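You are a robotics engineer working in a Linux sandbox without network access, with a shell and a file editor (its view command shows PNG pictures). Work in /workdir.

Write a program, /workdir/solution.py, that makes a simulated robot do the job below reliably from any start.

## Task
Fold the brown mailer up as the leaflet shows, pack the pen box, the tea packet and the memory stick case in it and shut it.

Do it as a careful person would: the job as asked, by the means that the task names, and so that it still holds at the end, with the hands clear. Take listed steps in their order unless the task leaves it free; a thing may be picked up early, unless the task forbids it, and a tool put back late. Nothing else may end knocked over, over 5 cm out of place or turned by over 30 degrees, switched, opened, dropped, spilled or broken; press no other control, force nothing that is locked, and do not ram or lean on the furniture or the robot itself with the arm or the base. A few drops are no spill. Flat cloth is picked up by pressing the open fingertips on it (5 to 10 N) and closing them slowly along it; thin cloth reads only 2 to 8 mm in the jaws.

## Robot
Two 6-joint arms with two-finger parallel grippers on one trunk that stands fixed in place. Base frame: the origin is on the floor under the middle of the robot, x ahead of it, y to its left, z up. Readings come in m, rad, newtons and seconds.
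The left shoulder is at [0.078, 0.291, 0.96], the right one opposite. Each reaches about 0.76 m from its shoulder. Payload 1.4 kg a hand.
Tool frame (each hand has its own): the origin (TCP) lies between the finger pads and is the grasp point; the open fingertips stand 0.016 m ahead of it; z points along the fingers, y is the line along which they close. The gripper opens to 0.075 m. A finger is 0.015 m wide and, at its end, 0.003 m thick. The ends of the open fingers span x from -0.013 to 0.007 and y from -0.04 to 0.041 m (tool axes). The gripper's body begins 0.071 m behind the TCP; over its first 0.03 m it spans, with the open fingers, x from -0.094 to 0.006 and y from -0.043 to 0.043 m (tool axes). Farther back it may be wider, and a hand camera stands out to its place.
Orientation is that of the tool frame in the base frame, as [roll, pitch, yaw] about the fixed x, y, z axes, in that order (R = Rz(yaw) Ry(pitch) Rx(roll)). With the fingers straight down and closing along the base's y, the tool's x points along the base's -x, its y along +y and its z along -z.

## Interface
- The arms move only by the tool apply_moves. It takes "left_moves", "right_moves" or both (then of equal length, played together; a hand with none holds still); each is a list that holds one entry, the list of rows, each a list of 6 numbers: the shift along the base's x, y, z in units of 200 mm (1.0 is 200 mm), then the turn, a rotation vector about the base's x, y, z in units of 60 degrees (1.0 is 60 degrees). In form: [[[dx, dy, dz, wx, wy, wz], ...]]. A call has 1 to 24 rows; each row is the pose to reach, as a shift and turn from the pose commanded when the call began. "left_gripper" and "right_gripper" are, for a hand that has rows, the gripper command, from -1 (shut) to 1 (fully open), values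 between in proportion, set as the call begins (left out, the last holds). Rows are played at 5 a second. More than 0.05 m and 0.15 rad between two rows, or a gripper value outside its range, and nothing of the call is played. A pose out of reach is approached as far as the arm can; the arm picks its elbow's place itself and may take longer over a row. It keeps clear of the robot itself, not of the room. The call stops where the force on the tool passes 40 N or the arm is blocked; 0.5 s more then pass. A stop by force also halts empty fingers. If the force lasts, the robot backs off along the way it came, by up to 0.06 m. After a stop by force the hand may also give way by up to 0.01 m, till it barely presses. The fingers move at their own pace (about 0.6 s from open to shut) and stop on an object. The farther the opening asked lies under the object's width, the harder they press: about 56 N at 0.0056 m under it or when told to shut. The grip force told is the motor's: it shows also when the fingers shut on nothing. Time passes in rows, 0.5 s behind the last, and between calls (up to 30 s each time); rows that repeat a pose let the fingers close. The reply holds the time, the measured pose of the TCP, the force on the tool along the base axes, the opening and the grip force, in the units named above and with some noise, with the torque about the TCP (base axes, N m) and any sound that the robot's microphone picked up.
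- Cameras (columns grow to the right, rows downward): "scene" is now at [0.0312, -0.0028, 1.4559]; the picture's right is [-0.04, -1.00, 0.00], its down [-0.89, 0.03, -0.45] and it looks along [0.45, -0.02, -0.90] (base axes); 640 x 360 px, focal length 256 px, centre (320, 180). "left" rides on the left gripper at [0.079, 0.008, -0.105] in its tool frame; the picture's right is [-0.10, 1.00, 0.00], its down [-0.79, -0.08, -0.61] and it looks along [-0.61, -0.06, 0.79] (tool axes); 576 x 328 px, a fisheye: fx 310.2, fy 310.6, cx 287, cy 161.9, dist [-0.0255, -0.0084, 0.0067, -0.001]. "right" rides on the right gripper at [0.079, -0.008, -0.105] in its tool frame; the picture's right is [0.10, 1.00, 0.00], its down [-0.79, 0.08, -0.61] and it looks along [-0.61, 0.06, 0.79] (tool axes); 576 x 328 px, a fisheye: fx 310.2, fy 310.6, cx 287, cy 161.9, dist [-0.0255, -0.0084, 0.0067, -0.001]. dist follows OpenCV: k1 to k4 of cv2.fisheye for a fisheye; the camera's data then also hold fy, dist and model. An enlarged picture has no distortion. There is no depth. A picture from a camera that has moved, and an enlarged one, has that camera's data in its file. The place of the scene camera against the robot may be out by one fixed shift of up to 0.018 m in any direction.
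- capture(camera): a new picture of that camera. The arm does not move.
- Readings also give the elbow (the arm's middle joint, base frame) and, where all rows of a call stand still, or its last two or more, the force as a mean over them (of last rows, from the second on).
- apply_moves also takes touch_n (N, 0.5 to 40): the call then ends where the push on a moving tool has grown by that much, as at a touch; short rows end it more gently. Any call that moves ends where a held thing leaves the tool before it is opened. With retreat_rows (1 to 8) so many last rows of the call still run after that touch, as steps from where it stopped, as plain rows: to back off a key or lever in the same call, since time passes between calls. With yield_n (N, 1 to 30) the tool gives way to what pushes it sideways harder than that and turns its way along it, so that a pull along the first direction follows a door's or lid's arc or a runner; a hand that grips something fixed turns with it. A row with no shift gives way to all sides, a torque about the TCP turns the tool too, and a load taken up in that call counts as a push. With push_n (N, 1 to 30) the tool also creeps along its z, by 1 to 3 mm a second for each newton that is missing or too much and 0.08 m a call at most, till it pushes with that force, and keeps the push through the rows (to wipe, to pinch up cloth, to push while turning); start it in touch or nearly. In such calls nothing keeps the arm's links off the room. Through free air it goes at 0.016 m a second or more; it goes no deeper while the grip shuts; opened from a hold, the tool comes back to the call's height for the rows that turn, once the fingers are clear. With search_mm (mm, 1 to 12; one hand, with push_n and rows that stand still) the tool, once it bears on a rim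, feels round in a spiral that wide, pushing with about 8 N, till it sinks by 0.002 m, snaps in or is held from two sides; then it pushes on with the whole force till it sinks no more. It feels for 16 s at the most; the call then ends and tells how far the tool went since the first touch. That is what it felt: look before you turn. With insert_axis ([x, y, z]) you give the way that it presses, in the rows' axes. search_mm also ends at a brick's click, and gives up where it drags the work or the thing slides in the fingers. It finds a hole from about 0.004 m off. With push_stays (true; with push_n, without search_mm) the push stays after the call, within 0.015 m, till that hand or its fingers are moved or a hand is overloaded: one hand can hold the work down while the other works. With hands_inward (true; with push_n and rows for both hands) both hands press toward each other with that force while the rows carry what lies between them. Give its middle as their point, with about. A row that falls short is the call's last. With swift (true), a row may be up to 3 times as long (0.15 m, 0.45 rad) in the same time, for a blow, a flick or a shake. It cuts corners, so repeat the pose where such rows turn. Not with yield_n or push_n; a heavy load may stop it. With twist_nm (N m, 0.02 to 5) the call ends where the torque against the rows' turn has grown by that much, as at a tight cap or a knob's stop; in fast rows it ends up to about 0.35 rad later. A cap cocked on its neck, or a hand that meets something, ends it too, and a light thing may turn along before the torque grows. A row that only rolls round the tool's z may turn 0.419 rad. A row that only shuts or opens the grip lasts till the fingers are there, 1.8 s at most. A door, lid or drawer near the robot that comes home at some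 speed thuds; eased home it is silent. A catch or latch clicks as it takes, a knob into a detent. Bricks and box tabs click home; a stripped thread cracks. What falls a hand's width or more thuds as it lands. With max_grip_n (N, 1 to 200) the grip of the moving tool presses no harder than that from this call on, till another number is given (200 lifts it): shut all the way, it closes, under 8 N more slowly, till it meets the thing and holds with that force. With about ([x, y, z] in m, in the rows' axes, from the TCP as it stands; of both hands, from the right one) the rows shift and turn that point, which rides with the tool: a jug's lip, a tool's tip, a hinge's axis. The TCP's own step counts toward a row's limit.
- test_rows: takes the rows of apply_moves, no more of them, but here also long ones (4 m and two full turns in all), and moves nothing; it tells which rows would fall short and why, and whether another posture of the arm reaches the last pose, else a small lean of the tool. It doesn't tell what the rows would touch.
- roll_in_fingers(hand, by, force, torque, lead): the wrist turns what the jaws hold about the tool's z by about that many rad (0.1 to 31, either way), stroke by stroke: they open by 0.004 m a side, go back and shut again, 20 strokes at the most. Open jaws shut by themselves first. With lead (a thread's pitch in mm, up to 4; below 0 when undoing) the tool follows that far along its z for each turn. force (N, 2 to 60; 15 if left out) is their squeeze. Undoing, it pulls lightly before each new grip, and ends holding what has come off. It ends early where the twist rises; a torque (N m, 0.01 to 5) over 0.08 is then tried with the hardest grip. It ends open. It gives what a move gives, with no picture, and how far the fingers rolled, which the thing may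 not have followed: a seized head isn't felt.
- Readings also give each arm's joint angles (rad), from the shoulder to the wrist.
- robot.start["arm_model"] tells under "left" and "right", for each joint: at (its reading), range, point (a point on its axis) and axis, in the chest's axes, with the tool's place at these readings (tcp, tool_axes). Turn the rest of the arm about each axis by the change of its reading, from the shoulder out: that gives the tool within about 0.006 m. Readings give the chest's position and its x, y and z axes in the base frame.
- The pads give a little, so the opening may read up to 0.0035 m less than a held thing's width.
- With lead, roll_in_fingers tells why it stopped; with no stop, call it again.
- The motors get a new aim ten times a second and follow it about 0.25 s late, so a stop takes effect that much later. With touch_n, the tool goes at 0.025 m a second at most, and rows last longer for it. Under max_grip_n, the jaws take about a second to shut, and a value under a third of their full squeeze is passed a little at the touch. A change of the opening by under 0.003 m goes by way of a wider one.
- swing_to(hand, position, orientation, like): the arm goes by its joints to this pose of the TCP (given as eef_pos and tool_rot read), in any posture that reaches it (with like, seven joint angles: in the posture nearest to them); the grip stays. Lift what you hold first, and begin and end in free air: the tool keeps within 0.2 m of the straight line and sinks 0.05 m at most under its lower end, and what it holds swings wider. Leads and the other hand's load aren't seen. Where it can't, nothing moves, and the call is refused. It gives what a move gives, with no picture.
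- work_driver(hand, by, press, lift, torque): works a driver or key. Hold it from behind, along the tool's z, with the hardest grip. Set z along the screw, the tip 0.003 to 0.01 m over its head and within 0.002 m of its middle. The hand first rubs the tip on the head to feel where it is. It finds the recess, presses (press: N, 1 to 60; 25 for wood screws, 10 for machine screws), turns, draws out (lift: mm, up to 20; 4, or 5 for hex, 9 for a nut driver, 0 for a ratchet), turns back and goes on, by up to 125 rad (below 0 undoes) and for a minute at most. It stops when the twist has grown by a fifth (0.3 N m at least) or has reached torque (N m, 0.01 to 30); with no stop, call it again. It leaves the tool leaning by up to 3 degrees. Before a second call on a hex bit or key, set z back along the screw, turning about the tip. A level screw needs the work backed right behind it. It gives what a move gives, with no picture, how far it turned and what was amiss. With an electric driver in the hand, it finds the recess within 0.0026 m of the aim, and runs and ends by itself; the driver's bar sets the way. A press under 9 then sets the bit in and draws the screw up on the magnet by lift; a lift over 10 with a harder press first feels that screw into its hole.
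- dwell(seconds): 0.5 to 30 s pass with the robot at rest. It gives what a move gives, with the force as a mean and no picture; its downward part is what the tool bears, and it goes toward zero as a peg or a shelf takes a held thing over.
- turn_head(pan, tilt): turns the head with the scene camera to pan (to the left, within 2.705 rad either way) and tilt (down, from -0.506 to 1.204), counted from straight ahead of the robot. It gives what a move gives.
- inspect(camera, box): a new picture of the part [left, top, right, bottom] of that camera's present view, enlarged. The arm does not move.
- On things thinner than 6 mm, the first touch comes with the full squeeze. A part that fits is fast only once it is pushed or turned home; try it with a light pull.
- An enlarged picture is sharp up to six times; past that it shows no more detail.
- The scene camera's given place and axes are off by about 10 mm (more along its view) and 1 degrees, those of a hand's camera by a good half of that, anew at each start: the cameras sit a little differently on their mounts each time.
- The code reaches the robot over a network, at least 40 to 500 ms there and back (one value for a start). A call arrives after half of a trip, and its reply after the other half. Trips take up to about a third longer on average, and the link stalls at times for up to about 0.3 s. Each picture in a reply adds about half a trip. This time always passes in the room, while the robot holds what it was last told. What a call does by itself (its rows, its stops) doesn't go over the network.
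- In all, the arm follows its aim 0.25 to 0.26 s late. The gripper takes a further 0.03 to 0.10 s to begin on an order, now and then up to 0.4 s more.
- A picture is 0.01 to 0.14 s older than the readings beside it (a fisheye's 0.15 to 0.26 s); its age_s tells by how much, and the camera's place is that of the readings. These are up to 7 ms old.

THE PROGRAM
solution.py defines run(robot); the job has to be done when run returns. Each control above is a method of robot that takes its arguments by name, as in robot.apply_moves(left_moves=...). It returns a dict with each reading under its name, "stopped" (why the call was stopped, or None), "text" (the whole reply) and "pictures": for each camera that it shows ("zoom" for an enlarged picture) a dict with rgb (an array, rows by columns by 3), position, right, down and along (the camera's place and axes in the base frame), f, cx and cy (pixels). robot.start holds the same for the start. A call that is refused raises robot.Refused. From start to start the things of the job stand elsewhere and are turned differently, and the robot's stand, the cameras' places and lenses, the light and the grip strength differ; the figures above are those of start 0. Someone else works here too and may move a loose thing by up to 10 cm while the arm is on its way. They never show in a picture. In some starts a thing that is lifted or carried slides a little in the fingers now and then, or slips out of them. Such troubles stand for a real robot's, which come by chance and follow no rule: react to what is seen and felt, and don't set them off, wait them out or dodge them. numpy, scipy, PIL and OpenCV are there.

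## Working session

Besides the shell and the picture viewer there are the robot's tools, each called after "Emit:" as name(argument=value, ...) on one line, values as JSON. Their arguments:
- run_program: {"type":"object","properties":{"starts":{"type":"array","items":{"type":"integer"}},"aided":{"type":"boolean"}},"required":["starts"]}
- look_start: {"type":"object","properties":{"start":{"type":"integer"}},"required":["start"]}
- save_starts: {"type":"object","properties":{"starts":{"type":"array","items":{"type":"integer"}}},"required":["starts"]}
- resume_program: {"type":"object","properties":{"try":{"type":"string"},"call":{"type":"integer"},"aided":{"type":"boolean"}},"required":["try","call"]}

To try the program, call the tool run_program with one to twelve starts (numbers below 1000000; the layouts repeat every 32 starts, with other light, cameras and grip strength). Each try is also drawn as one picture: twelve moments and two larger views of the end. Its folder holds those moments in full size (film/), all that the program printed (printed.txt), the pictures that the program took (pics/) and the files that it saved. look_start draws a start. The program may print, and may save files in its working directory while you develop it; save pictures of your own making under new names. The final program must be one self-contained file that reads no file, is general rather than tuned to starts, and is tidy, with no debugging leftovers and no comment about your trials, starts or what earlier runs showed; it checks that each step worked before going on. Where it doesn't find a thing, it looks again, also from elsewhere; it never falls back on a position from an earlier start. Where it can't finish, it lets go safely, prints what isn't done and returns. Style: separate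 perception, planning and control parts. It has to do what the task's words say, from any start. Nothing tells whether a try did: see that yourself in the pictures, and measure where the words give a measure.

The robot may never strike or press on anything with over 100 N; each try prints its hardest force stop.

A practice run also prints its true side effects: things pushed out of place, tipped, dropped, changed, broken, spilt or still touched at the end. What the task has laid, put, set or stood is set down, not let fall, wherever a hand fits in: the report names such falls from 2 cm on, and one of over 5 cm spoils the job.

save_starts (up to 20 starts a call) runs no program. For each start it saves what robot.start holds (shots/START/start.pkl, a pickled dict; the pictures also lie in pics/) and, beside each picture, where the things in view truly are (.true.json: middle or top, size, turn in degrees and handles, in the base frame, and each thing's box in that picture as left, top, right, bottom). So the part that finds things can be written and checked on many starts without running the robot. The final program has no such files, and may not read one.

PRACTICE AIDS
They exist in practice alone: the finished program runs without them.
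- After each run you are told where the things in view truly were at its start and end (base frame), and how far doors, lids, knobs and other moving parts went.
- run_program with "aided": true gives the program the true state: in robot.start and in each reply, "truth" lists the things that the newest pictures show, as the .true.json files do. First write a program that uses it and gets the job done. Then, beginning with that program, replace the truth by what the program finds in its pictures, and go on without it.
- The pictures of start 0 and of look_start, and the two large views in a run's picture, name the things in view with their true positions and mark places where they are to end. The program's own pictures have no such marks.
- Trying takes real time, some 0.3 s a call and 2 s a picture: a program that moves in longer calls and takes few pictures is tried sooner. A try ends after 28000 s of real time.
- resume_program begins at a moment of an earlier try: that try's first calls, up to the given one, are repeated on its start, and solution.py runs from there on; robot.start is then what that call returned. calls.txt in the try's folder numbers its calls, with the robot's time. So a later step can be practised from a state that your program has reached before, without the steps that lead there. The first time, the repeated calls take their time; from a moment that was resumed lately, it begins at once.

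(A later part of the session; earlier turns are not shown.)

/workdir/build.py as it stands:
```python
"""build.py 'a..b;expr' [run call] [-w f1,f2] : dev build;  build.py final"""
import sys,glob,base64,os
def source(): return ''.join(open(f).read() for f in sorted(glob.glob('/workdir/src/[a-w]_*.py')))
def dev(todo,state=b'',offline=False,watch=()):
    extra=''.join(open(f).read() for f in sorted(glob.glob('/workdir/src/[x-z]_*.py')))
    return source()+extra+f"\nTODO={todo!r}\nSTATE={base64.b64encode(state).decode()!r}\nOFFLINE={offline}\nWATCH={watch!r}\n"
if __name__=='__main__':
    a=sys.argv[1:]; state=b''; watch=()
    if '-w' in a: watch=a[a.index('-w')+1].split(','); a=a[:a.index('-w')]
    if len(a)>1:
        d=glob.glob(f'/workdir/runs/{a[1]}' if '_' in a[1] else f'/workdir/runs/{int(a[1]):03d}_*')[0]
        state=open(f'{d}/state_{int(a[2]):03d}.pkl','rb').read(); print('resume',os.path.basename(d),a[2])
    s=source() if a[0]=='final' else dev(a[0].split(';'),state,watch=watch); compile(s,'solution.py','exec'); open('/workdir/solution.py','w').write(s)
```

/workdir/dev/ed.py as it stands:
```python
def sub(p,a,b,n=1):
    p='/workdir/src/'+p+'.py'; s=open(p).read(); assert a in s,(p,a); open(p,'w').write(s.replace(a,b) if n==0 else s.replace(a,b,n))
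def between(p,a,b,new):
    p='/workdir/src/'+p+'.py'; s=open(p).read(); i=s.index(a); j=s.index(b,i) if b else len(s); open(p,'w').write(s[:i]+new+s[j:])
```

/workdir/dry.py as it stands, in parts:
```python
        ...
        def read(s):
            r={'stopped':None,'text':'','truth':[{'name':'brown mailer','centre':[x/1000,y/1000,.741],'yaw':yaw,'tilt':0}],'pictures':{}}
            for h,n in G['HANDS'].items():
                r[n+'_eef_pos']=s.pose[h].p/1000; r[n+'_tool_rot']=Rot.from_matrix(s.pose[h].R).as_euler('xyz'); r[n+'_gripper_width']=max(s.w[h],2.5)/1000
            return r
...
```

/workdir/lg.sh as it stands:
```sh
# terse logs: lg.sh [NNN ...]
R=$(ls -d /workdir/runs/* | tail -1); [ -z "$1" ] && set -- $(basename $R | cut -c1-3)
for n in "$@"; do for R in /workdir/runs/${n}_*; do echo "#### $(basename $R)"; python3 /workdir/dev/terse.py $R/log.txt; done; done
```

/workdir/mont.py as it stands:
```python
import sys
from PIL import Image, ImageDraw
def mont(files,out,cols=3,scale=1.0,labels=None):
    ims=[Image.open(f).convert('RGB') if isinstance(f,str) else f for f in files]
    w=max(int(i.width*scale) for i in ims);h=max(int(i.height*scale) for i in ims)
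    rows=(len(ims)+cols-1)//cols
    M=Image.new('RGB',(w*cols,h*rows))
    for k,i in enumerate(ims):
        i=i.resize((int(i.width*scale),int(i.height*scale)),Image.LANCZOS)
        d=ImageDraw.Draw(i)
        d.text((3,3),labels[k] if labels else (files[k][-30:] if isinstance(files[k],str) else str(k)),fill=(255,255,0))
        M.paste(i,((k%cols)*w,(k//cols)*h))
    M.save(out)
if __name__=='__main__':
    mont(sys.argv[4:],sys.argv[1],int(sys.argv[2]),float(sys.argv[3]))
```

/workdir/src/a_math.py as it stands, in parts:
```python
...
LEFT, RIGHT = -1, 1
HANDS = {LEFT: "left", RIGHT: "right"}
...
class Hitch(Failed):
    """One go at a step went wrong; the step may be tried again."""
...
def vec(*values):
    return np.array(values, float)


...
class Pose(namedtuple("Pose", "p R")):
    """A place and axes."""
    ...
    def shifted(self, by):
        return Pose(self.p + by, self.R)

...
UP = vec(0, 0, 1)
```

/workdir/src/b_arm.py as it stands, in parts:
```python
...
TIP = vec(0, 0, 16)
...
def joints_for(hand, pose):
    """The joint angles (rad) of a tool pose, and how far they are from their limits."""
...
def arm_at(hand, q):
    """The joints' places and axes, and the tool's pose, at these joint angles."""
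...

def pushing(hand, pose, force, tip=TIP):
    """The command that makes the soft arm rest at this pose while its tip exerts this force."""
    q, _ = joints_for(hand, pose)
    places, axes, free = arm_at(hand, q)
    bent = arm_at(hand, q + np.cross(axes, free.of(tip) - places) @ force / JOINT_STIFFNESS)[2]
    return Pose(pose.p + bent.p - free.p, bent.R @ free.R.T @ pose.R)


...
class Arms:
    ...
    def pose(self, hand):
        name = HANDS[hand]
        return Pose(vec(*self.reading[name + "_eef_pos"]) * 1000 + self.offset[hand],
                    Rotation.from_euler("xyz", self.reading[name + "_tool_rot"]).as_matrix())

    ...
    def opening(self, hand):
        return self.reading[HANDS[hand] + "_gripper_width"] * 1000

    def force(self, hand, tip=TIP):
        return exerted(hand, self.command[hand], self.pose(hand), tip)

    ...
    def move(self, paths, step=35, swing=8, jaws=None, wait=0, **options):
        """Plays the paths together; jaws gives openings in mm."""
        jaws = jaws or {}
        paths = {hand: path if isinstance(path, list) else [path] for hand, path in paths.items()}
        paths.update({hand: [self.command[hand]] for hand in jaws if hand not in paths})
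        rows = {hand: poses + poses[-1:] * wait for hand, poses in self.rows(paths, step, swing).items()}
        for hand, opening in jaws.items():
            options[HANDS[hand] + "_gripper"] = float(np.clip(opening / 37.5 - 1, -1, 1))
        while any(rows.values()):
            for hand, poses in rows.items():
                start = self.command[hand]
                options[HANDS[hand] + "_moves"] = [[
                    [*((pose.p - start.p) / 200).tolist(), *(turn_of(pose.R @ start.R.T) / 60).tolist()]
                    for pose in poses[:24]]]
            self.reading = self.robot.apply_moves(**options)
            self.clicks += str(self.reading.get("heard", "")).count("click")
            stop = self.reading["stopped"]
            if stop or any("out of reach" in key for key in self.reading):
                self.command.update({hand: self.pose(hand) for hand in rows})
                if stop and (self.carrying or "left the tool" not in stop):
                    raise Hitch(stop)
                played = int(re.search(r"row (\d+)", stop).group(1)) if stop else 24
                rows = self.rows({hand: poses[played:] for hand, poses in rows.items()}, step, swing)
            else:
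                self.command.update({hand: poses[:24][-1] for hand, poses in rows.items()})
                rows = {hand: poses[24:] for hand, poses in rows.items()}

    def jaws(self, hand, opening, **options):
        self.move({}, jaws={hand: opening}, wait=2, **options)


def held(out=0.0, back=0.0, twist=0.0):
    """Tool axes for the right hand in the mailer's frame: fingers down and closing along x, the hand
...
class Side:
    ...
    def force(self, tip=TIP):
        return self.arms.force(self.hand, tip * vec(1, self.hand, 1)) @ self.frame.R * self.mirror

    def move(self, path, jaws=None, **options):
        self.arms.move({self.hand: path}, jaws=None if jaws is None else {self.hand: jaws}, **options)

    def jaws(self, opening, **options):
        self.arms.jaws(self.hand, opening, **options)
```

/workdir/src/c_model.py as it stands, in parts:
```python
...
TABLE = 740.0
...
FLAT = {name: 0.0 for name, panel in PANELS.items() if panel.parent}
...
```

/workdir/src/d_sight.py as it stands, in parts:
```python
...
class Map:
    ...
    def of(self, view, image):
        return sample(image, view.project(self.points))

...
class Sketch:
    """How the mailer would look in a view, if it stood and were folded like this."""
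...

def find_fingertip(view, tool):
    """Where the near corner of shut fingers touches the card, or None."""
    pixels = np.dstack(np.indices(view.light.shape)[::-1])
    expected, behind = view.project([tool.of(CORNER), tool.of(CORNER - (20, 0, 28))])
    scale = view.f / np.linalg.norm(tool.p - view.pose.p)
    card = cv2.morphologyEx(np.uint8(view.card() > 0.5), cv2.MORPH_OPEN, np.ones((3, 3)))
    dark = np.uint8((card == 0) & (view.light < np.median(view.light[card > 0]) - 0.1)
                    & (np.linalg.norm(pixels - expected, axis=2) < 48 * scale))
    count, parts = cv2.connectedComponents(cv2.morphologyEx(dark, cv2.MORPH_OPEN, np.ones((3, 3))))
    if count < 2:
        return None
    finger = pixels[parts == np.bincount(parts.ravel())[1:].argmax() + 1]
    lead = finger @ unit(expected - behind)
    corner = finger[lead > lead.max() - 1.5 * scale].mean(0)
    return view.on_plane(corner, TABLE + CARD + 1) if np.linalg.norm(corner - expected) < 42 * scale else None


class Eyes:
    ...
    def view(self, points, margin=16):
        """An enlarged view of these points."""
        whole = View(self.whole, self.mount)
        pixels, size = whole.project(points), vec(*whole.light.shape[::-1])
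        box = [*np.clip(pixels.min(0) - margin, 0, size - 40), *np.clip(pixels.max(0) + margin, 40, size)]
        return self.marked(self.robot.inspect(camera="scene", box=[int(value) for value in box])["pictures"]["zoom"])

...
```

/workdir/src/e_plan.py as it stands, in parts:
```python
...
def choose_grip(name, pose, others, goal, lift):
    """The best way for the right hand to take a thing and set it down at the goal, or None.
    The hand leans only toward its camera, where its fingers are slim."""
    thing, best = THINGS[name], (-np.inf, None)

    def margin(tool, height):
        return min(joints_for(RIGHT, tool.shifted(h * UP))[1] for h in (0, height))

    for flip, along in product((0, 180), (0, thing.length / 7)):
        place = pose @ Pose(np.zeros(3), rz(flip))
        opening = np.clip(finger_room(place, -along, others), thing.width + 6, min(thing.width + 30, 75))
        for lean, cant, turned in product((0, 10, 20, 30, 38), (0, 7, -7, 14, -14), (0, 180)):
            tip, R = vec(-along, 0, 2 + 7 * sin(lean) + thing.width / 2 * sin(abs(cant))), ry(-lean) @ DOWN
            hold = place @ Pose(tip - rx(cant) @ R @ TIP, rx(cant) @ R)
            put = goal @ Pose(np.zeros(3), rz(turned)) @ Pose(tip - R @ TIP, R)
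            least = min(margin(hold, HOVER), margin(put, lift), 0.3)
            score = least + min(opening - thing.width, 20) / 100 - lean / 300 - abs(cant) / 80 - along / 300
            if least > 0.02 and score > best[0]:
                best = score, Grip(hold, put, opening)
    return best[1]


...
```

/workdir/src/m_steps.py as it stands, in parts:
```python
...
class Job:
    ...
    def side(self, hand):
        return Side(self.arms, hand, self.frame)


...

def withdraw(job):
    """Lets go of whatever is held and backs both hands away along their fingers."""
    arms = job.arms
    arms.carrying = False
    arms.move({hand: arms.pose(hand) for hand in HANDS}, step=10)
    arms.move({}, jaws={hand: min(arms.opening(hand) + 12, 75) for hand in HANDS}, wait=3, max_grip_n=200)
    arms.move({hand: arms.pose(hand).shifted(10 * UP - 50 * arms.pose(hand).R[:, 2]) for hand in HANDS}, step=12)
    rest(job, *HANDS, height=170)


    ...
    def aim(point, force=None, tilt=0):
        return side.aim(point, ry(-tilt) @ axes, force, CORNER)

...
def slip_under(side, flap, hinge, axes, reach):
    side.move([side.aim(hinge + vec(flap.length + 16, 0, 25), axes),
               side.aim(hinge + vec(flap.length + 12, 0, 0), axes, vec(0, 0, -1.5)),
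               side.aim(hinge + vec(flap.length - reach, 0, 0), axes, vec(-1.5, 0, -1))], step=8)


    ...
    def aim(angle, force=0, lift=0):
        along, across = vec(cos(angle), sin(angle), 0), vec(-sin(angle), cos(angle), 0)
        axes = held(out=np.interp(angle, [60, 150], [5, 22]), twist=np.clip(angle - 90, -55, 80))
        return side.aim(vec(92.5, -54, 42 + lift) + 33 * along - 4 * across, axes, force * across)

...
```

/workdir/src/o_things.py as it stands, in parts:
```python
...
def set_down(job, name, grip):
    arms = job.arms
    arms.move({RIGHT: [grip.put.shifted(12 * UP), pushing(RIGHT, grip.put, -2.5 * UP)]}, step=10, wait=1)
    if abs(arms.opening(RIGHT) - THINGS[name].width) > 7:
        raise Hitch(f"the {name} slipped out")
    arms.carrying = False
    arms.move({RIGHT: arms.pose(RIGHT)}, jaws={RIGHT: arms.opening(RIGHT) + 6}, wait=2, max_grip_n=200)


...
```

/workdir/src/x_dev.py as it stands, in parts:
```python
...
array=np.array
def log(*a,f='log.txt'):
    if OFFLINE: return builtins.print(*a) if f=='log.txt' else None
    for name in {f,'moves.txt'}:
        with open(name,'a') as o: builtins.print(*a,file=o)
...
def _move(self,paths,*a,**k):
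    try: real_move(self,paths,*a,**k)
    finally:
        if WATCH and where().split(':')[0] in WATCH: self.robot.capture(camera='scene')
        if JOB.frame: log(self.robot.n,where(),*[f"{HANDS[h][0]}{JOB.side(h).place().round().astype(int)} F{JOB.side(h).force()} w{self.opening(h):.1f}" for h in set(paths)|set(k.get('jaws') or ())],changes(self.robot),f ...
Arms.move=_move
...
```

```bash
cd /workdir; sh lg.sh 074
```

```text
#### 074_start0
M[-1.7 5.8] [0. 0.] [sur:11] t? [mroo:22] M[-1.4 3.6] [-0.2 -2.8] [pbla:48] Rbe86 Lbe88/89 [fbear:78] FW24/25 FW84/84 [ffwal:104] Rfe101/96 Lfe100/96 [ffear:132] Row46/45 [crsid:148] BW84/84 BW84/84 click*2 Row89 BW83 [frsid:193] Low46 click*2 Low89/90 BW83 [flsid:226] p? off8/8 [pac:269] lid1 tuck47 [btuc:283] lid36 tuck47/46 Lw86/87 Rw89/87 [bwin:293] lid58 tuck57/99 lid58 tuck61 [shu:315]
END FW=90 BW=83 Rw=89 lid=98 Lw=89 tuck=81 p[ -3 -10 11] t[ 2 -9 27] m[ -3 -10 43]
#### 074_start2
  HITCH 10 the fingertips were not seen on the blank
M[-5.5 6.3] [0. 0.] [sur:21] p? [mroo:43] M[-3. 3.4] [ 0.9 -3.6] [pbla:63] Rbe101 Lbe93/92 [fbear:93] FW25/27 (106 q0.98 e-3,3  @391,38,-93 T1) FW85/85 [ffwal:119] Rfe100/96 Lfe98/96 [ffear:147] Row48/46 [crsid:163] BW84/85 BW84/85 click*2 Row89 BW82 [frsid:208] Low47 click*2 Low89/90 BW82 [flsid:241] p? off-12/-14 m? [pac:286] lid2 tuck44 [btuc:300] lid35 tuck47/46 Lw88/87 Rw89 [bwin:310] lid57 tuck67/96 lid59 tuck67 [shu:332]
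END FW=88 BW=83 Rw=89 lid=98 Lw=89 tuck=81 p[-2 -8 11] t[ 1 -8 27] m[-19 -2 43]
#### 074_start21
  HITCH 10 the fingertips were not seen on the blank
M[-5.8 6.2] [0. 0.] [sur:21] p?
  !! 27 put_aside:8 right hand out of reach: row 7 (row 7: joint 6 at its end (1 is at the shoulder); short by 0.004 m and 0.035 rad)
  !! 28 set_down:2 right hand out of reach: row 1 (row 1: joint 6 at its end (1 is at the shoulder); short by 0.011 m and 0.087 rad)
  !! 29 set_down:2 right hand out of reach: row 1 (row 1: joint 6 at its end (1 is at the shoulder); short by 0.01 m and 0.087 rad)
  !! 30 set_down:2 right hand out of reach: row 1 (row 1: joint 6 at its end (1 is at the shoulder); short by 0.01 m and 0.087 rad)
  !! 32 put_aside:10 right hand out of reach: row 1 (row 1: joint 6 at its end (1 is at the shoulder); short by 0.013 m and 0.105 rad)
  !! 33 rest:6 right hand out of reach: row 3 (row 3: joint 6 at its end (1 is at the shoulder); short by 0.018 m and 0.14 rad)
  !! 34 rest:6 right hand out of reach: row 1 (row 1: joint 6 at its end (1 is at the shoulder); short by 0.017 m and 0.14 rad)
35 things p none t none m none
  !! 36 find_things:8 right hand out of reach: row 1 (row 1: joint 6 at its end (1 is at the shoulder); short by 0.021 m and 0.14 rad)
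37 things p none t none m none
  !! 38 find_things:8 right hand out of reach: row 1 (row 1: joint 6 at its end (1 is at the shoulder); short by 0.023 m and 0.14 rad)
39 things p none t none m none
  !! 40 find_things:8 right hand out of reach: row 1 (row 1: joint 6 at its end (1 is at the shoulder); short by 0.01 m and 0.122 rad)
41 things p none t none m none
Stopped: not found: pen box, tea packet, memory stick case. Not done: make room, place blank, fold back ears, fold front wall, fold front ears, crease
  !! 45 rest:6 right hand out of reach: row 2 (row 2: joint 6 at its end (1 is at the shoulder); short by 0.017 m and 0.14 rad)
END FW=0 Rfe=0 Row=0 Rwt=-0 Lfe=0 Riw=0 BW=-0 Rbe=0 Low=-0 Lwt=-0 Lbe=0 Liw=-0 Lw=0 Rw=0 p[ 365 -152 8] t[448 -78 8] m[496 44 8]
#### 074_start22
M[-4.4 7.6] [0. 0.]
11 things p@310,-288 e-8,9,0 t@443,-337 e-11,10,-2 m@604,-339 e-8,6,0
[sur:11] [mroo:11] M[-3.9 1.4] [ 0.7 -5.7] [pbla:31] Rbe102
  !! 54 slip_under:1 stopped in row 15 (left hand): the force on the tool passed its limit at 40 N ; the command
  HITCH 54 stopped in row 15 (left hand): the force on the tool passed its limit at 40 N (the readings are from after the
Lbe16/17 Lbe42/44
  !! 77 fold_back_ear:11 stopped in row 3 (left hand): the force on the tool passed its limit at 40 N ; the comm
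  HITCH 77 stopped in row 3 (left hand): the force on the tool passed its limit at 40 N (the readings are from after the
Lbe42/44 Lbe42 Lbe41
  !! 112 fold_back_ear:11 heard: thud
Lbe42
Stopped: folding the left back ear: stopped in row 3 (left hand): the force on the tool passed its limit at 40 N (the readings are from after the stop
  !! 121 withdraw:6 right hand out of reach: row 3 (row 3: joint 4 at its end (1 is at the shoulder); short by 0.015 m and 0.017 rad)
END Rfe=1 Row=0 Rwt=1 Riw=1 FW=0 Rbe=94 BW=-0 Lfe=0 Rw=0 Low=-0 lid=-0 Liw=-0 Lwt=0 Lbe=44 Lw=0 tuck=0 p[ 328 -7 -732] t[192 165 8] m[ 97 322 8]
#### 074_start6
M[-6.7 5.6] [0. 0.] [sur:11] p? [mroo:22] M[-5.6 3.5] [ 3.7 -6. ] [pbla:42] Rbe103 Lbe92/92 [fbear:72] FW24/24 FW86/86 [ffwal:98] Rfe97/96 Lfe96/95 [ffear:126] Row50/45 [crsid:142] BW85/85 BW85/85 click*2 Row89 BW82 [frsid:187] Low46 click*2
  HITCH 211 stopped in row 1 (left hand): the force on the tool passed its limit at 40 N (the readings are from after the
Stopped: stopped in row 1 (left hand): the force on the tool passed its limit at 40 N ; the commanded pose is no
END FW=88 BW=83 Lw=0 lid=0 Rw=1 tuck=0 p[ 328 -143 8] t[277 38 8] m[254 193 8]
#### 074_start7
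  HITCH 10 the fingertips were not seen on the blank
M[-2.9 3.9] [0. 0.] [sur:21] t? m? [mroo:45] M[-1.9 1.6] [ 0.8 -3.3] [pbla:71] Rbe102 Lbe92/93 [fbear:101] FW16/24 (114 q0.86 e-1,1  @391,39,-89 T6) FW87/91 (127 q0.95 e-2,1  @386,43,-89 T4) [ffwal:127] Rfe100/95 (141 q0.95 e-2,1  @383,38,-93 T3) Lfe95/96 (155 q0.95 e-2,0  @380,42,-87 T3) [ffear:155] Row47/46 (171 q0.95 e-2,2  @385,45,-91 T3) [crsid:171] BW87/86 BW87/86 click*2 Row89 BW83 [frsid:216] Low48 click*2 Low89/90 BW83 [flsid:249] p? off3/3
282 things m@317,-281 e-88,-73,-89
286 things m@317,-281 e-88,-73,-89
[pac:297] lid0 tuck48 [btuc:311] lid34 tuck49/47 Lw86/87 Rw88/87 [bwin:321] lid58 tuck59/98 lid58 tuck59 [shu:343]
END FW=90 BW=83 lid=97 Lw=89 Rw=89 tuck=82 p[ 0 -5 11] t[-12 -7 27] m[ 0 9 43]
```

```bash
cd /workdir && awk '$1>=46 && $1<=82' runs/074_start22/moves.txt | cut -c1-170; echo; awk '$1>=200 && $1<=215' runs/074_start6/moves.txt | cut -c1-170; echo;  awk '$1>=21 && $1<=28' runs/074_start21/moves.txt | cut -c1-170
```

```text
46 look q0.98 Rbe 102/? e-5,2,0.1  @397,42,-91
47 pin:3 r[26 18 20] F[-1.3 -0.1 -1.9] w0.1  @397,42,-91
48 pin:4 r[35  9  1] F[ -2.    0.3 -21.2] w0.1  @397,42,-91
49 lift_edge:6 l[155  92  16] F[ 0.   0.4 -1.8] w0.0  @397,42,-91
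50 lift_edge:7 l[156  86   1] F[-0.   0.7 -3.5] w0.0  @397,42,-91
51 lift_edge:9 l[144  85   1] F[-5.7  0.9 -2.6] w0.0  @397,42,-91
52 lift_edge:17 l[133  85  33] F[-5.5 -0.9 -0.4] w0.0 Lbe=39 @397,42,-91
53 lift_edge:19 l[155  89  35] F[-0.  -0.2  1.1] w0.0 Lbe=15 @397,42,-91
54 slip_under:1 l[145  83  11] F[-0.  0.  0.] w0.0 Lbe=17 @396,39,-91
55 withdraw:4 r[-13  44  77] F[  1.8  -0.5 -12.1] w0.1 l[145  83  10] F[ 0.1 -0.1  0.3] w0.0  @396,39,-91
56 withdraw:5 r[-13  46  77] F[  1.7  -0.7 -12.1] w12.3 l[145  83  10] F[ 0.2 -0.   0.4] w12.0  @396,38,-91
57 withdraw:6 r[-27  80 195] F[ 8.6 -3.7 -7.6] w12.3 l[174  78  50] F[1.5 0.1 2.4] w12.1  @396,38,-91
58 rest:6 r[426 -85 244] F[  8.6  -2.3 -43.2] w12.3 l[ 383 -138  167] F[0.1 0.  4.9] w12.1  @396,38,-91
59 look q0.99 Lbe 16/17 e-4,1,-0.6  @396,38,-91
60 pin:3 r[-24  55  93] F[  1.2  -0.4 -13. ] w0.1  @396,38,-91
61 pin:4 r[33  9  6] F[ -2.5   0.6 -22.9] w0.1  @396,38,-91
64 slip_under:1 l[147  89   9] F[-6.3  0.9 -4.8] w12.1  @396,37,-92
66 fold_back_ear:11 l[66 85 10] F[-3.1  0.4 -3.1] w12.0 Lbe=66 @389,5,-99
67 fold_back_ear:12 l[115  81  62] F[1.7 0.1 2.8] w12.1 Lbe=44 @389,5,-99
68 rest:6 l[ 389 -143  168] F[-0.5  0.   4.5] w12.1  @389,5,-99
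69 unpin:3 r[-12  43 114] F[  2.5  -0.9 -11.4] w0.1  @389,5,-99
70 rest:6 r[419 -82 244] F[  8.9  -2.  -43.5] w0.1  @389,5,-99
71 look q0.98 Lbe 42/44 e-4,2,0.1  @389,5,-99
72 pin:3 r[-27  48  92] F[  0.3   0.5 -14.2] w0.1  @389,5,-99
73 pin:4 r[31  7 13] F[ -4.2   1.1 -26.3] w0.1  @389,5,-99
76 slip_under:1 l[148  88   9] F[-6.   1.  -4.5] w12.0  @389,5,-99
77 fold_back_ear:11 l[141  89  10] F[-0.  0.  0.] w11.9  @389,5,-99
78 withdraw:4 r[-19  36  83] F[  0.1   0.6 -14.1] w0.1 l[140  89  10] F[0.1 0.  0. ] w11.9  @389,5,-99
79 withdraw:5 r[-19  37  84] F[  0.2   0.6 -14.2] w12.1 l[137  89  14] F[ 0.8  0.  -0.7] w23.5 Lbe=45 @389,5,-99
80 withdraw:6 r[-43  62 203] F[10.7 -2.4 -6.5] w12.1 l[168  86  57] F[0.7 0.1 1.3] w24.0 Lbe=44 @389,5,-99
81 rest:6 r[397 -23 248] F[  8.1  -0.9 -45.8] w12.1 l[ 397 -186  174] F[ 0.6 -0.6 -0. ] w24.0  @389,5,-99
82 look q0.98 Lbe 42/44 e-4,2,0.0  @389,5,-99

200 roll:10 l[248   2  69] F[-1.3  2.  -3.7] w75.0 Low=45 Lwt=1 @395,32,-88
201 roll:12 l[112  -1 115] F[-1.9  0.5 -1.8] w74.9 Low=90 Lwt=14 Liw=12 @395,32,-88
202 roll:19 l[81  0 77] F[-1.   0.6 -3.1] w75.0 Lwt=62 Liw=13 @395,32,-88
203 roll:19 l[80  0 53] F[-0.1  0.7 -3.4] w61.8 Lwt=82 Liw=31 @395,32,-88
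204 roll:19 l[85  0 35] F[ 1.1  0.8 -2.9] w46.1 Lwt=84 Liw=59 Lbe=90 @395,32,-88
205 roll:19 l[91  1 26] F[ 1.6 -0.1 -0.7] w28.2 Lfe=92 Low=90 Liw=80 @395,32,-88
206 roll:25 l[87 26 25] F[ 0.9  1.8 -1.3] w28.2 Lfe=90 Lwt=83 Liw=78 @395,32,-88
207 roll:26 l[94 29 25] F[-0.3  1.  -1.1] w8.5 Lfe=90 Lwt=74 Liw=107 @396,32,-89
208 roll:27 l[94 29 25] F[-0.3  1.  -1.1] w8.5  @396,32,-89
209 roll:28 l[93 28 24] F[ -1.9   7.6 -13.2] w8.5  @396,32,-89
210 roll:30 l[94 28 22] F[ -1.7   8.8 -21.6] w8.5  @396,32,-89
211 roll:30 l[94 27 14] F[-0.  0.  0.] w12.5 Lwt=84 Liw=96 @397,32,-89
212 withdraw:4 r[ 45 -45  45] F[-0.7  0.  -1.7] w2.2 l[94 30 17] F[-0.2 -0.4 -0.3] w12.6  @400,33,-89 T1
213 withdraw:5 r[ 17 -20  74] F[ 2.4 -1.4 -4.8] w14.1 l[94 29 17] F[-0.4  0.3 -1.1] w24.6  @420,40,-85
214 withdraw:6 r[ 15   8 154] F[ 8.9 -5.2  0.9] w14.1 l[95 -2 62] F[ 0.5 -2.2  3.9] w24.6  @420,42,-83
215 rest:6 r[ 429 -110  211] F[  9.3  -2.1 -27.2] w14.1 l[ 395 -122  172] F[0.  0.6 1.5] w24.6  @420,42,-83

21 things p@345,13 e-6,6,0 t@501,-125 e-8,8,-3 m@631,-142 e-4,7,-1
22 take:8 r[ 275 -194   52] F[ 0.2  0.2 -1.6] w72.0  @468,329,-76
23 things p none
24 straddle:6 r[ 277 -196    3] F[ 0.   0.1 -1.5] w71.9  @468,329,-76
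25 take:14 r[ 276 -195    3] F[ 0.1 -0.1 -0.4] w42.0  @468,329,-76
26 take:18 r[ 279 -197   41] F[-0.3 -0.3  2. ] w41.6  @468,329,-76
27 put_aside:8 r[ 369 -147   42] F[0. 0. 0.] w41.6  @468,329,-76
```

```bash
cd /workdir && ls runs/074_start22 | grep -v pkl; sed -n '52,56p' runs/074_start22/calls.txt | cut -c1-400; grep -h "left the tool" runs/0[4-7]*/log.txt | cut -c1-260 | tail -5; grep -c "passed its limit" runs/0[3-7]*/log.txt | grep -v ":0"; awk '$1>=32 && $1<=45' runs/074_start22/moves.txt | cut -c1-150;  grep -A9 "pin:3 r" runs/074_start0/moves.txt | head -10 | cut -c1-150
```

```text
calls.txt
film
film.png
log.txt
moves.txt
pics
printed.txt
solution.py
52 114.8 s apply_moves
53 116.7 s apply_moves
54 120.6 s apply_moves
55 123.4 s apply_moves
56 125.1 s apply_moves
  !! 210 stopped in row 4 (right hand): the held thing left the tool; the commanded pose is now the measured one
  !! 328 wings_in:15 stopped in row 7 (left hand): the held thing left the tool; the commanded pose is now the measured one
runs/040_start9/log.txt:2
runs/058_start22/log.txt:1
runs/059_start22/log.txt:1
runs/067_start5/log.txt:3
runs/074_start22/log.txt:5
runs/074_start6/log.txt:3
32 pin:3 l[26 19 18] F[-0.9 -0.2 -1.2] w0.0  @397,42,-91
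33 pin:4 l[33 10  2] F[ -1.7   0.3 -21. ] w0.0  @397,42,-91
34 lift_edge:6 r[155  92  16] F[-0.1  0.3 -1.6] w0.1  @397,42,-91
35 lift_edge:7 r[158  88   3] F[-0.3  0.6 -3.8] w0.1  @397,42,-91
36 lift_edge:9 r[145  87   3] F[-5.9  0.6 -2.5] w0.1  @397,42,-91
37 lift_edge:17 r[132  87  38] F[-5.  -0.3 -1.9] w0.1 Rbe=44 @397,42,-91
38 lift_edge:19 r[154  89  40] F[ 0.4 -0.   1. ] w0.1 Rbe=16 @397,42,-91
39 slip_under:1 r[138  79   1] F[-2.5  0.4 -1.2] w0.1  @397,42,-91
41 fold_back_ear:11 r[61 79 11] F[-0.6  0.2 -2.2] w0.1 Rbe=170 @397,42,-91
42 fold_back_ear:12 r[119  79  68] F[0.8 0.2 1.2] w0.1 Rbe=95 @397,42,-91
43 rest:6 r[ 473 -123  172] F[ 0.6 -0.4  1.4] w0.1  @397,42,-91
44 unpin:3 l[32  9 40] F[0.6 0.1 0.8] w0.0  @397,42,-91
45 rest:6 l[ 382 -139  171] F[0.4 0.  2. ] w0.0  @397,42,-91
64 pin:3 r[26 18 18] F[-0.9 -0.2 -1.2] w0.2  @391,39,-91
65 pin:4 r[38  7 -5] F[ -1.4   0.  -19.5] w0.2  @391,39,-91
66 lift_edge:6 l[155  92  16] F[ 0.1  0.3 -1.6] w0.0  @391,39,-91
67 lift_edge:7 l[157  86  -1] F[-0.1  0.4 -2.6] w0.0  @391,39,-91
68 lift_edge:9 l[145  86  -1] F[-5.9  0.7 -2.6] w0.0  @391,39,-91
69 lift_edge:17 l[134  86  31] F[-5.6 -0.9 -0.4] w0.0 Lbe=39 @391,39,-91
70 lift_edge:19 l[155  89  33] F[ 0.1 -0.   1. ] w0.0 Lbe=15 @391,39,-91
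71 slip_under:1 l[133  78  -2] F[-1.   0.1 -0.3] w0.0  @391,39,-91
73 fold_back_ear:11 l[60 77  8] F[-0.7  0.4 -2.3] w0.0 Lbe=162 @391,39,-91
74 fold_back_ear:12 l[118  78  65] F[0.9 0.2 1.3] w0.0 Lbe=89 @391,39,-91
```

View /workdir/runs/074_start22/film.png

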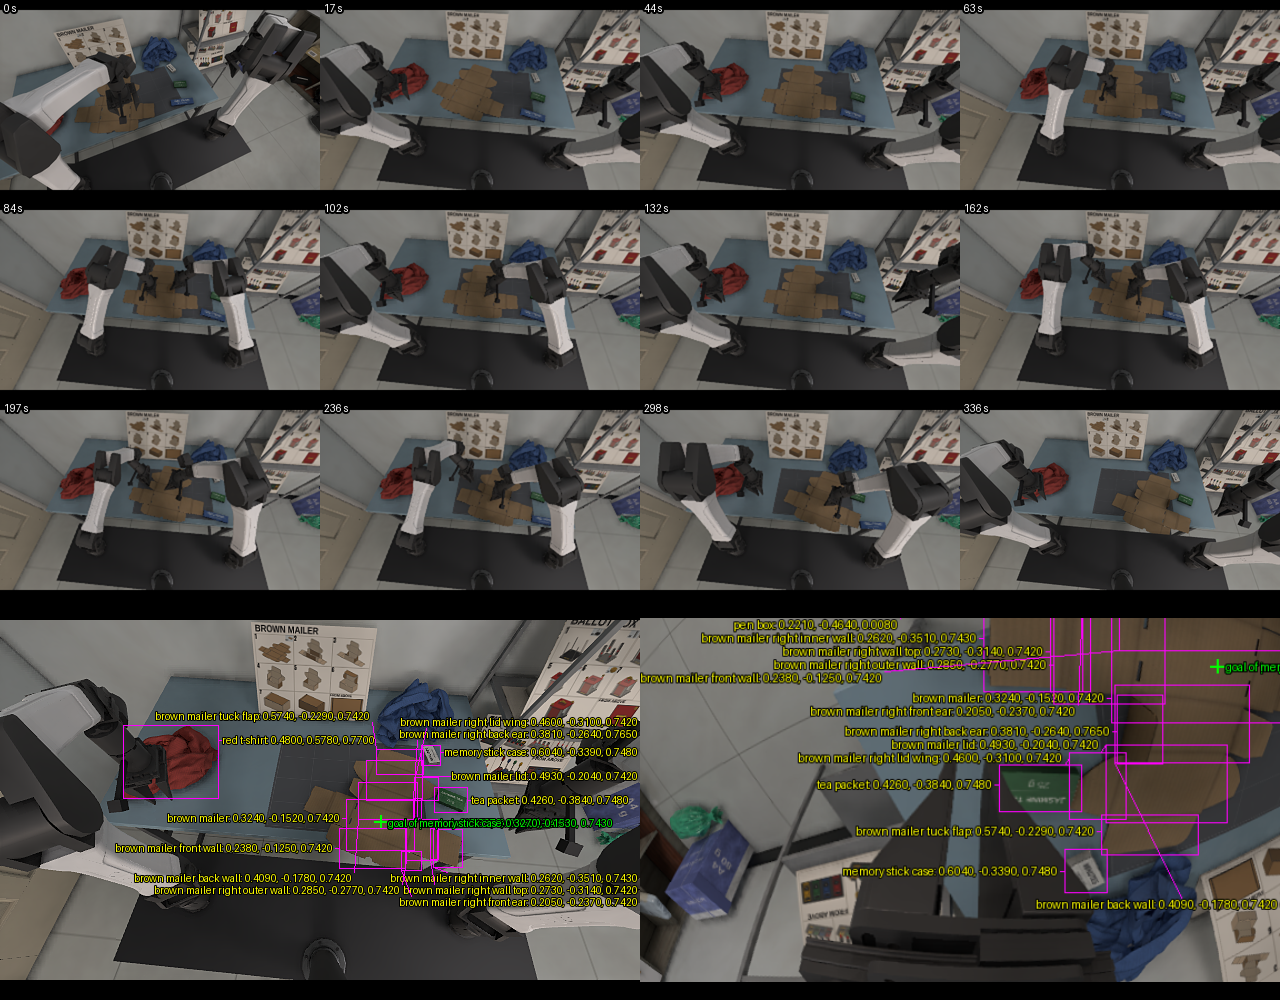

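```bash
cd /workdir && grep -h "passed its limit" runs/0[3-7]*/log.txt | grep '!!' | cut -c1-90; grep -h -B2 -A3 "left the tool" runs/069_start5/moves.txt runs/07[0-4]*/moves.txt | cut -c1-200 | head -30; ls runs/074_start22/pics | head -50 | tr '\n' ' '
```

```text
  !! 180 left hand out of reach, approached as far as the arm can: row 5 (row 5: joint 4 a
  !! 182 left hand out of reach, approached as far as the arm can: row 2 (row 2: joint 4 a
  !! 205 stopped in row 18 (right hand): the force on the tool passed its limit at 40 N (t
  !! 224 stopped in row 4 (left hand): the force on the tool passed its limit at 40 N (the
  !! 181 hold_back_wall_up:28 stopped in row 2 (left hand): the force on the tool passed i
  !! 54 slip_under:1 stopped in row 15 (left hand): the force on the tool passed its limit
  !! 77 fold_back_ear:11 stopped in row 3 (left hand): the force on the tool passed its li
  !! 211 roll:30 heard: click, click | stopped in row 1 (left hand): the force on the tool
325 wings_in:11 r[134  88 129] F[-1.  -0.9 -4.4] w2.0 l[129  95 128] F[ 1.4 -3.1 -2.3] w2.3 lid=15 @422,32,-89
327 wings_in:14 r[ 90  16 123] F[-0.1 -4.6 -2.1] w3.8 l[ 88  18 126] F[ 0.2 -5.6 -1.7] w8.0 Lw=82 Rw=84 @389,33,-91 T1
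  !! 328 wings_in:15 stopped in row 7 (left hand): the held thing left the tool; the commanded pose is now the measured one
330 wings_in:15 r[ 76  -5 103] F[ 0.8  0.1 -3.8] w2.1 l[ 90 -13  83] F[-0.2  1.6 -0.7] w0.0 Riw=96 Rwt=83 Lw=35 Rw=87 @385,44,-92
332 wings_in:17 r[82 -8 96] F[0.3 1.4 0.3] w12.2 l[84 -7 97] F[0.  0.7 0.1] w11.9  @385,44,-92
334 wings_in:18 r[ 81 -34 101] F[ 0.9 -1.1  1.8] w12.2 l[ 85 -34 103] F[0.  0.2 0.3] w11.9  @384,42,-93
000_left.json 000_left.png 000_right.json 000_right.png 000_scene.json 000_scene.png 003_scene.json 003_scene.png 004_zoom.json 004_zoom.png 008_zoom.json 008_zoom.png 012_zoom.json 012_zoom.png 013_zoom.json 013_zoom.png 014_zoom.json 014_zoom.png 022_zoom.json 022_zoom.png 023_zoom.json 023_zoom.png 027_zoom.json 027_zoom.png 031_zoom.json 031_zoom.png 039_zoom.json 039_zoom.png 060_zoom.json 060_zoom.png 078_zoom.json 078_zoom.png 094_zoom.json 094_zoom.png 107_zoom.json 107_zoom.png 122_zoom.json 122_zoom.png 137_zoom.json 137_zoom.png 151_zoom.json 151_zoom.png 
```

```bash
cd /workdir && python3 mont.py v/a.png 3 0.6 runs/074_start{2,7,21}/pics/008_zoom.png runs/074_start{2,7,21}/pics/0{18,19,20}_zoom.png 2>/dev/null || ls runs/074_start2/pics | head -24 | tr '\n' ' '
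```

```text
000_left.json 000_left.png 000_right.json 000_right.png 000_scene.json 000_scene.png 003_scene.json 003_scene.png 004_zoom.json 004_zoom.png 008_zoom.json 008_zoom.png 012_zoom.json 012_zoom.png 021_zoom.json 021_zoom.png 025_zoom.json 025_zoom.png 026_zoom.json 026_zoom.png 029_zoom.json 029_zoom.png 040_zoom.json 040_zoom.png 
```

```bash
cd /workdir && python3 mont.py v/a.png 3 0.6 runs/074_start{2,7,21}/pics/008_zoom.png runs/074_start{2,7,21}/pics/021_zoom.png; head -12 runs/074_start2/moves.txt | cut -c1-140
```

```text
== survey 0
5 match_fingertips:3 r[203  14  26] F[-0.7 -0.8 -1.1] w0.1  @391,268,-117
6 match_fingertips:4 r[210  11   4] F[-2.8 -1.  -6.4] w0.1  @391,269,-117
8 match_fingertips:8 r[206   9  29] F[0.7 0.5 1.5] w0.1  @391,269,-117
9 rest:6 r[681 189 176] F[ 0.6 -0.  -1.6] w0.1  @391,269,-117
10 look q0.99 e8,-3,0.3  @391,269,-117
  HITCH 10 the fingertips were not seen on the blank
11 withdraw:4 r[682 191 178] F[ 0.1 -0.1 -1.2] w0.1 l[  84 -201  175] F[-0.1  0.1 -0.1] w75.0  @391,269,-117
12 withdraw:5 r[682 191 178] F[ 0.1 -0.1 -1.2] w11.9 l[  84 -201  175] F[-0.1  0.1 -0.1] w75.0  @391,269,-117
13 withdraw:6 r[682 189 237] F[0.  0.2 0.7] w11.9 l[  83 -201  232] F[0.1 0.1 1.7] w75.0  @391,269,-117
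14 rest:6 r[682 190 177] F[ 0.6 -0.1 -2.1] w11.9 l[  84 -199  173] F[-0.1  0.3  0.7] w75.0  @391,269,-117
15 match_fingertips:3 r[129   3  25] F[-0.6 -0.6 -0.8] w0.0  @391,269,-117
```

View /workdir/v/a.png

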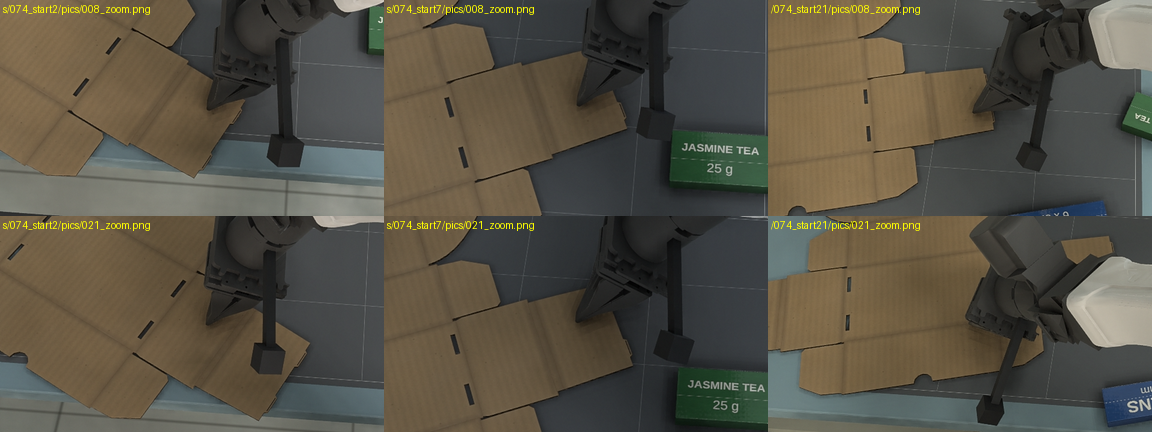

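```bash
cd /workdir && python3 - <<'E'
exec(open('dev/ed.py').read())
sub('d_sight','''def find_fingertip(view, tool):
    """Where the near corner of shut fingers touches the card, or None."""
''','''def find_fingertip(view, tool, frame):
    """Where the near corner of shut fingers touches the flat blank, or None."""
    blank = cv2.erode(Sketch(view, frame, FLAT).mask, np.ones((15, 15))) > 0
''')
sub('d_sight','np.uint8((card == 0) & (view.light','np.uint8(blank & (card == 0) & (view.light')
sub('o_things','find_fingertip(view, tool)','find_fingertip(view, tool, job.frame)')
sub('b_arm','''def pushing(''','''def unwound(hand, start, path):
    """The path, with a pose put in wherever the shortest turn would take the wrist past its end."""
    poses = []
    for first, last in zip([start] + path, path):
        q = np.array([joints_for(hand, pose)[0] for pose in (first, last)])
        if np.ptp(q[:, 5]) > 2.2:
            poses.append(Pose((first.p + last.p) / 2, arm_at(hand, q.mean(0))[2].R))
        poses.append(last)
    return poses


def pushing(''')
sub('b_arm','''        paths = {hand: path if isinstance(path, list) else [path] for hand, path in paths.items()}
''','''        paths = {hand: unwound(hand, self.command[hand], path if isinstance(path, list) else [path])
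                 for hand, path in paths.items()}
''')
between('b_arm','            stop = self.reading["stopped"]','    def jaws(self, hand','''            stop = self.reading["stopped"]
            if stop:
                holding = {hand: [self.command[hand]] for hand in HANDS}
                self.command = {hand: self.pose(hand) for hand in HANDS}
                if self.carrying or "left the tool" not in stop:
                    raise Hitch(stop)
                played = int(re.search(r"row (\\d+)", stop).group(1))
                rows = self.rows(holding | {hand: poses[min(played, len(poses) - 1):] for hand, poses in rows.items()}, step, swing)
            elif any("out of reach" in key for key in self.reading):
                self.command.update({hand: self.pose(hand) for hand in rows})
                rows = self.rows({hand: poses[24:] for hand, poses in rows.items()}, step, swing)
            else:
                self.command.update({hand: poses[:24][-1] for hand, poses in rows.items()})
                rows = {hand: poses[24:] for hand, poses in rows.items()}

''')
sub('e_plan','''            score = least + min(opening - thing.width, 20) / 100 - lean / 300 - abs(cant) / 80 - along / 300
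''','''            twist = abs(joints_for(RIGHT, hold)[0][5] - joints_for(RIGHT, put)[0][5])
            score = least + min(opening - thing.width, 20) / 100 - lean / 300 - abs(cant) / 80 - along / 300 - twist / 30
''')
sub('m_steps','''    arms.carrying = False
    arms.move({hand: arms.pose(hand) for hand in HANDS}, step=10)
''','''    arms.move({hand: arms.pose(hand) for hand in HANDS}, step=10)
    if arms.carrying:
        lower(arms)
''')
sub('m_steps','''def withdraw(job):''','''def lower(arms):
    """Lowers what the right hand carries till it rests on something."""
    arms.carrying = False
    while arms.opening(RIGHT) > 20 and arms.force(RIGHT)[2] > -2.5 and arms.command[RIGHT].of(TIP)[2] > TABLE - 25:
        arms.move({RIGHT: arms.command[RIGHT].shifted(-10 * UP)}, step=10)


def withdraw(job):''')
sub('m_steps','''side.aim(hinge + vec(flap.length - reach, 0, 0), axes, vec(-1.5, 0, -1))], step=8)''','''side.aim(hinge + vec(flap.length - reach, 0, 0), axes, vec(-1.5, 0, -1))], jaws=0, step=8)''')
sub('o_things','''        raise Hitch(f"the {name} slipped out")
''','''        raise Hitch(f"the {name} slipped out")
    lower(arms)
''')
sub('o_things','''    lower(arms)
    arms.carrying = False
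''','''    lower(arms)
''')
sub('x_dev','''w{self.opening(h):.1f}"''','''w{self.opening(h):.1f} R{np.linalg.norm(self.reading[HANDS[h]+'_ft_force']):.0f}"''')
E
cat > src/y_try.py <<'E'
def slip_under(side, flap, hinge, axes, reach):
    rows=side.arms.rows({side.hand:[side.aim(hinge + vec(flap.length + 16, 0, 25), axes),
               side.aim(hinge + vec(flap.length + 12, 0, 0), axes, vec(0, 0, -1.5)),
               side.aim(hinge + vec(flap.length - reach, 0, 0), axes, vec(-1.5, 0, -1))]},8,8)[side.hand]
    log('rows',len(rows))
    side.move(rows[:-6],step=9)
    for r in rows[-6:]:
        side.move(r,step=9); log(side.arms.reading[HANDS[side.hand]+'_ft_force'],side.arms.reading[HANDS[side.hand]+'_wrist_torque'],f='moves.txt')
E
python3 build.py 'fold_back_ears' 074_start22 31; grep "set_down" runs/074_start[027]/moves.txt | cut -c1-150 | head -12
```

```text
resume 074_start22 31
runs/074_start0/moves.txt:18 set_down:2 r[457 210   2] F[ 0.1  0.7 -3.3] w50.5  @365,202,-113
runs/074_start0/moves.txt:19 set_down:6 r[457 210   2] F[ 0.  -0.   0.2] w56.4  @365,202,-113
runs/074_start0/moves.txt:236 set_down:2 r[-7 -4  7] F[-0.2  0.6 -3.3] w41.8  @386,35,-90
runs/074_start0/moves.txt:237 set_down:6 r[-7 -3  7] F[ 0.  -0.1  0.1] w47.7  @382,34,-91
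runs/074_start0/moves.txt:250 set_down:2 r[ 1 -2 25] F[-0.3  0.5 -3.8] w50.4  @383,35,-91
runs/074_start0/moves.txt:251 set_down:6 r[ 1 -2 24] F[-0.1 -0.1  0.3] w56.2  @380,35,-92
runs/074_start0/moves.txt:264 set_down:2 r[ 1 -2 40] F[-0.2  0.5 -3.4] w39.5  @381,35,-92
runs/074_start0/moves.txt:265 set_down:6 r[ 1 -2 40] F[-0.  -0.   0.1] w45.4  @381,35,-92
runs/074_start2/moves.txt:28 set_down:2 r[513 252   1] F[ 0.1  0.1 -1.9] w41.6  @392,270,-117
runs/074_start2/moves.txt:29 set_down:6 r[513 252   1] F[0.1 0.  0.2] w47.9  @392,270,-117
runs/074_start2/moves.txt:39 set_down:2 r[377 303   3] F[-0.2  0.4 -3.2] w50.2  @392,270,-117
runs/074_start2/moves.txt:40 set_down:6 r[376 304   4] F[ 0.1 -0.  -0.2] w56.2  @392,270,-117
```

Emit:
resume_program(try="074_start22", call=31, aided=true)

```text
start 22: the program ran to its end; ended at 147 s after 42 calls; force stops 0; side effects: none; picture: runs/075_start22/film.png
truly, at the start (base frame, m): brown mailer middle [0.396, 0.133, 0.741], turned -107.0 degrees; pen box middle [0.31, -0.288, 0.748], turned -104.0 degrees; brown mailer inside top [0.4, 0.132, 0.743], turned -107.0 degrees; tea packet middle [0.443, -0.337, 0.748], turned -108.0 degrees; memory stick case middle [0.604, -0.339, 0.748], turned 14.0 degrees; brown mailer right front ear middle [0.277, 0.048, 0.741], turned to -0.0 degrees (shut 90.0, open 0.0); brown mailer right outer wall middle [0.357, 0.008, 0.741], turned to -0.0 degrees (shut 90.0, open 0.0); brown mailer right wall top middle [0.346, -0.029, 0.741], turned to 0.0 degrees (shut 90.0, open 0.0); brown mailer right inner wall middle [0.334, -0.066, 0.741], turned to 0.0 degrees (shut 90.0, open 0.0); brown mailer front wall middle [0.311, 0.16, 0.741], turned to 0.0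 degrees (shut 90.0, open 0.0); brown mailer right back ear middle [0.446, -0.004, 0.741], turned to 0.0 degrees (shut 90.0, open 0.0); brown mailer back wall middle [0.482, 0.107, 0.741], turned to -0.0 degrees (shut 90.0, open 0.0); brown mailer left front ear middle [0.346, 0.271, 0.741], turned to -0.0 degrees (shut 90.0, open 0.0); brown mailer right lid wing middle [0.532, -0.025, 0.741], turned to 0.0 degrees (shut 90.0, open 0.0); brown mailer left outer wall middle [0.435, 0.259, 0.741], turned to -0.0 degrees (shut 90.0, open 0.0); brown mailer lid middle [0.566, 0.081, 0.741], turned to -0.0 degrees (shut 90.0, open 0.0)
truly, at the end (base frame, m): brown mailer middle [0.397, 0.042, 0.741], turned -91.0 degrees; pen box middle [0.31, -0.288, 0.748], turned -104.0 degrees; brown mailer inside top [0.401, 0.042, 0.743], turned -91.0 degrees; tea packet middle [0.443, -0.337, 0.748], turned -108.0 degrees; memory stick case middle [0.604, -0.339, 0.748], turned 14.0 degrees; brown mailer left inner wall middle [0.399, 0.251, 0.742], turned to -0.0 degrees (shut 90.0, open 0.0); brown mailer left wall top middle [0.398, 0.213, 0.742], turned to 0.4 degrees (shut 90.0, open 0.0); red t-shirt middle [0.48, 0.578, 0.77]; brown mailer left front ear middle [0.31, 0.16, 0.742], turned to 0.0 degrees (shut 90.0, open 0.0); brown mailer left outer wall middle [0.398, 0.174, 0.742], turned to 0.0 degrees (shut 90.0, open 0.0); brown mailer right inner wall middle [0.395, -0.166, 0.742], turned to 0.2 degrees (shut 90.0, open 0.0); brown mailer right wall top middle [0.395, -0.128, 0.742], turned to -0.2 degrees (shut 90.0, open 0.0); brown mailer right front ear middle [0.307, -0.073, 0.742], turned to 0.0 degrees (shut 90.0, open 0.0); brown mailer left back ear middle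 [0.486, 0.131, 0.765], turned to 96.3 degrees (shut 90.0, open 0.0); brown mailer right outer wall middle [0.395, -0.089, 0.742], turned to 0.0 degrees (shut 90.0, open 0.0); brown mailer front wall middle [0.307, 0.043, 0.742], turned to 0.1 degrees (shut 90.0, open 0.0)
truly, parts that move: brown mailer right front ear turns from 90 (shut) to 0 (open) degrees: -0 at the start, -0 to -0 on the way, 0 at the end; brown mailer right outer wall turns from 90 (shut) to 0 (open) degrees: -0 at the start, -0 to 0.1 on the way, 0 at the end; brown mailer right wall top turns from 90 (shut) to 0 (open) degrees: 0 at the start, -0.2 to 0.1 on the way, -0.2 at the end; brown mailer right inner wall turns from 90 (shut) to 0 (open) degrees: 0 at the start, 0 to 0.2 on the way, 0.2 at the end; brown mailer front wall turns from 90 (shut) to 0 (open) degrees: 0 at the start, 0 to 0.1 on the way, 0.1 at the end; brown mailer right back ear turns from 90 (shut) to 0 (open) degrees: 0 at the start, 0 to 167.3 on the way, 92.7 at the end; brown mailer back wall turns from 90 (shut) to 0 (open) degrees: -0 at the start, -0 to -0 on the way, 0 at the end; brown mailer left front ear turns from 90 (shut) to 0 (open) degrees: -0 at the start, -0 to -0 on the way, 0 at the end
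```

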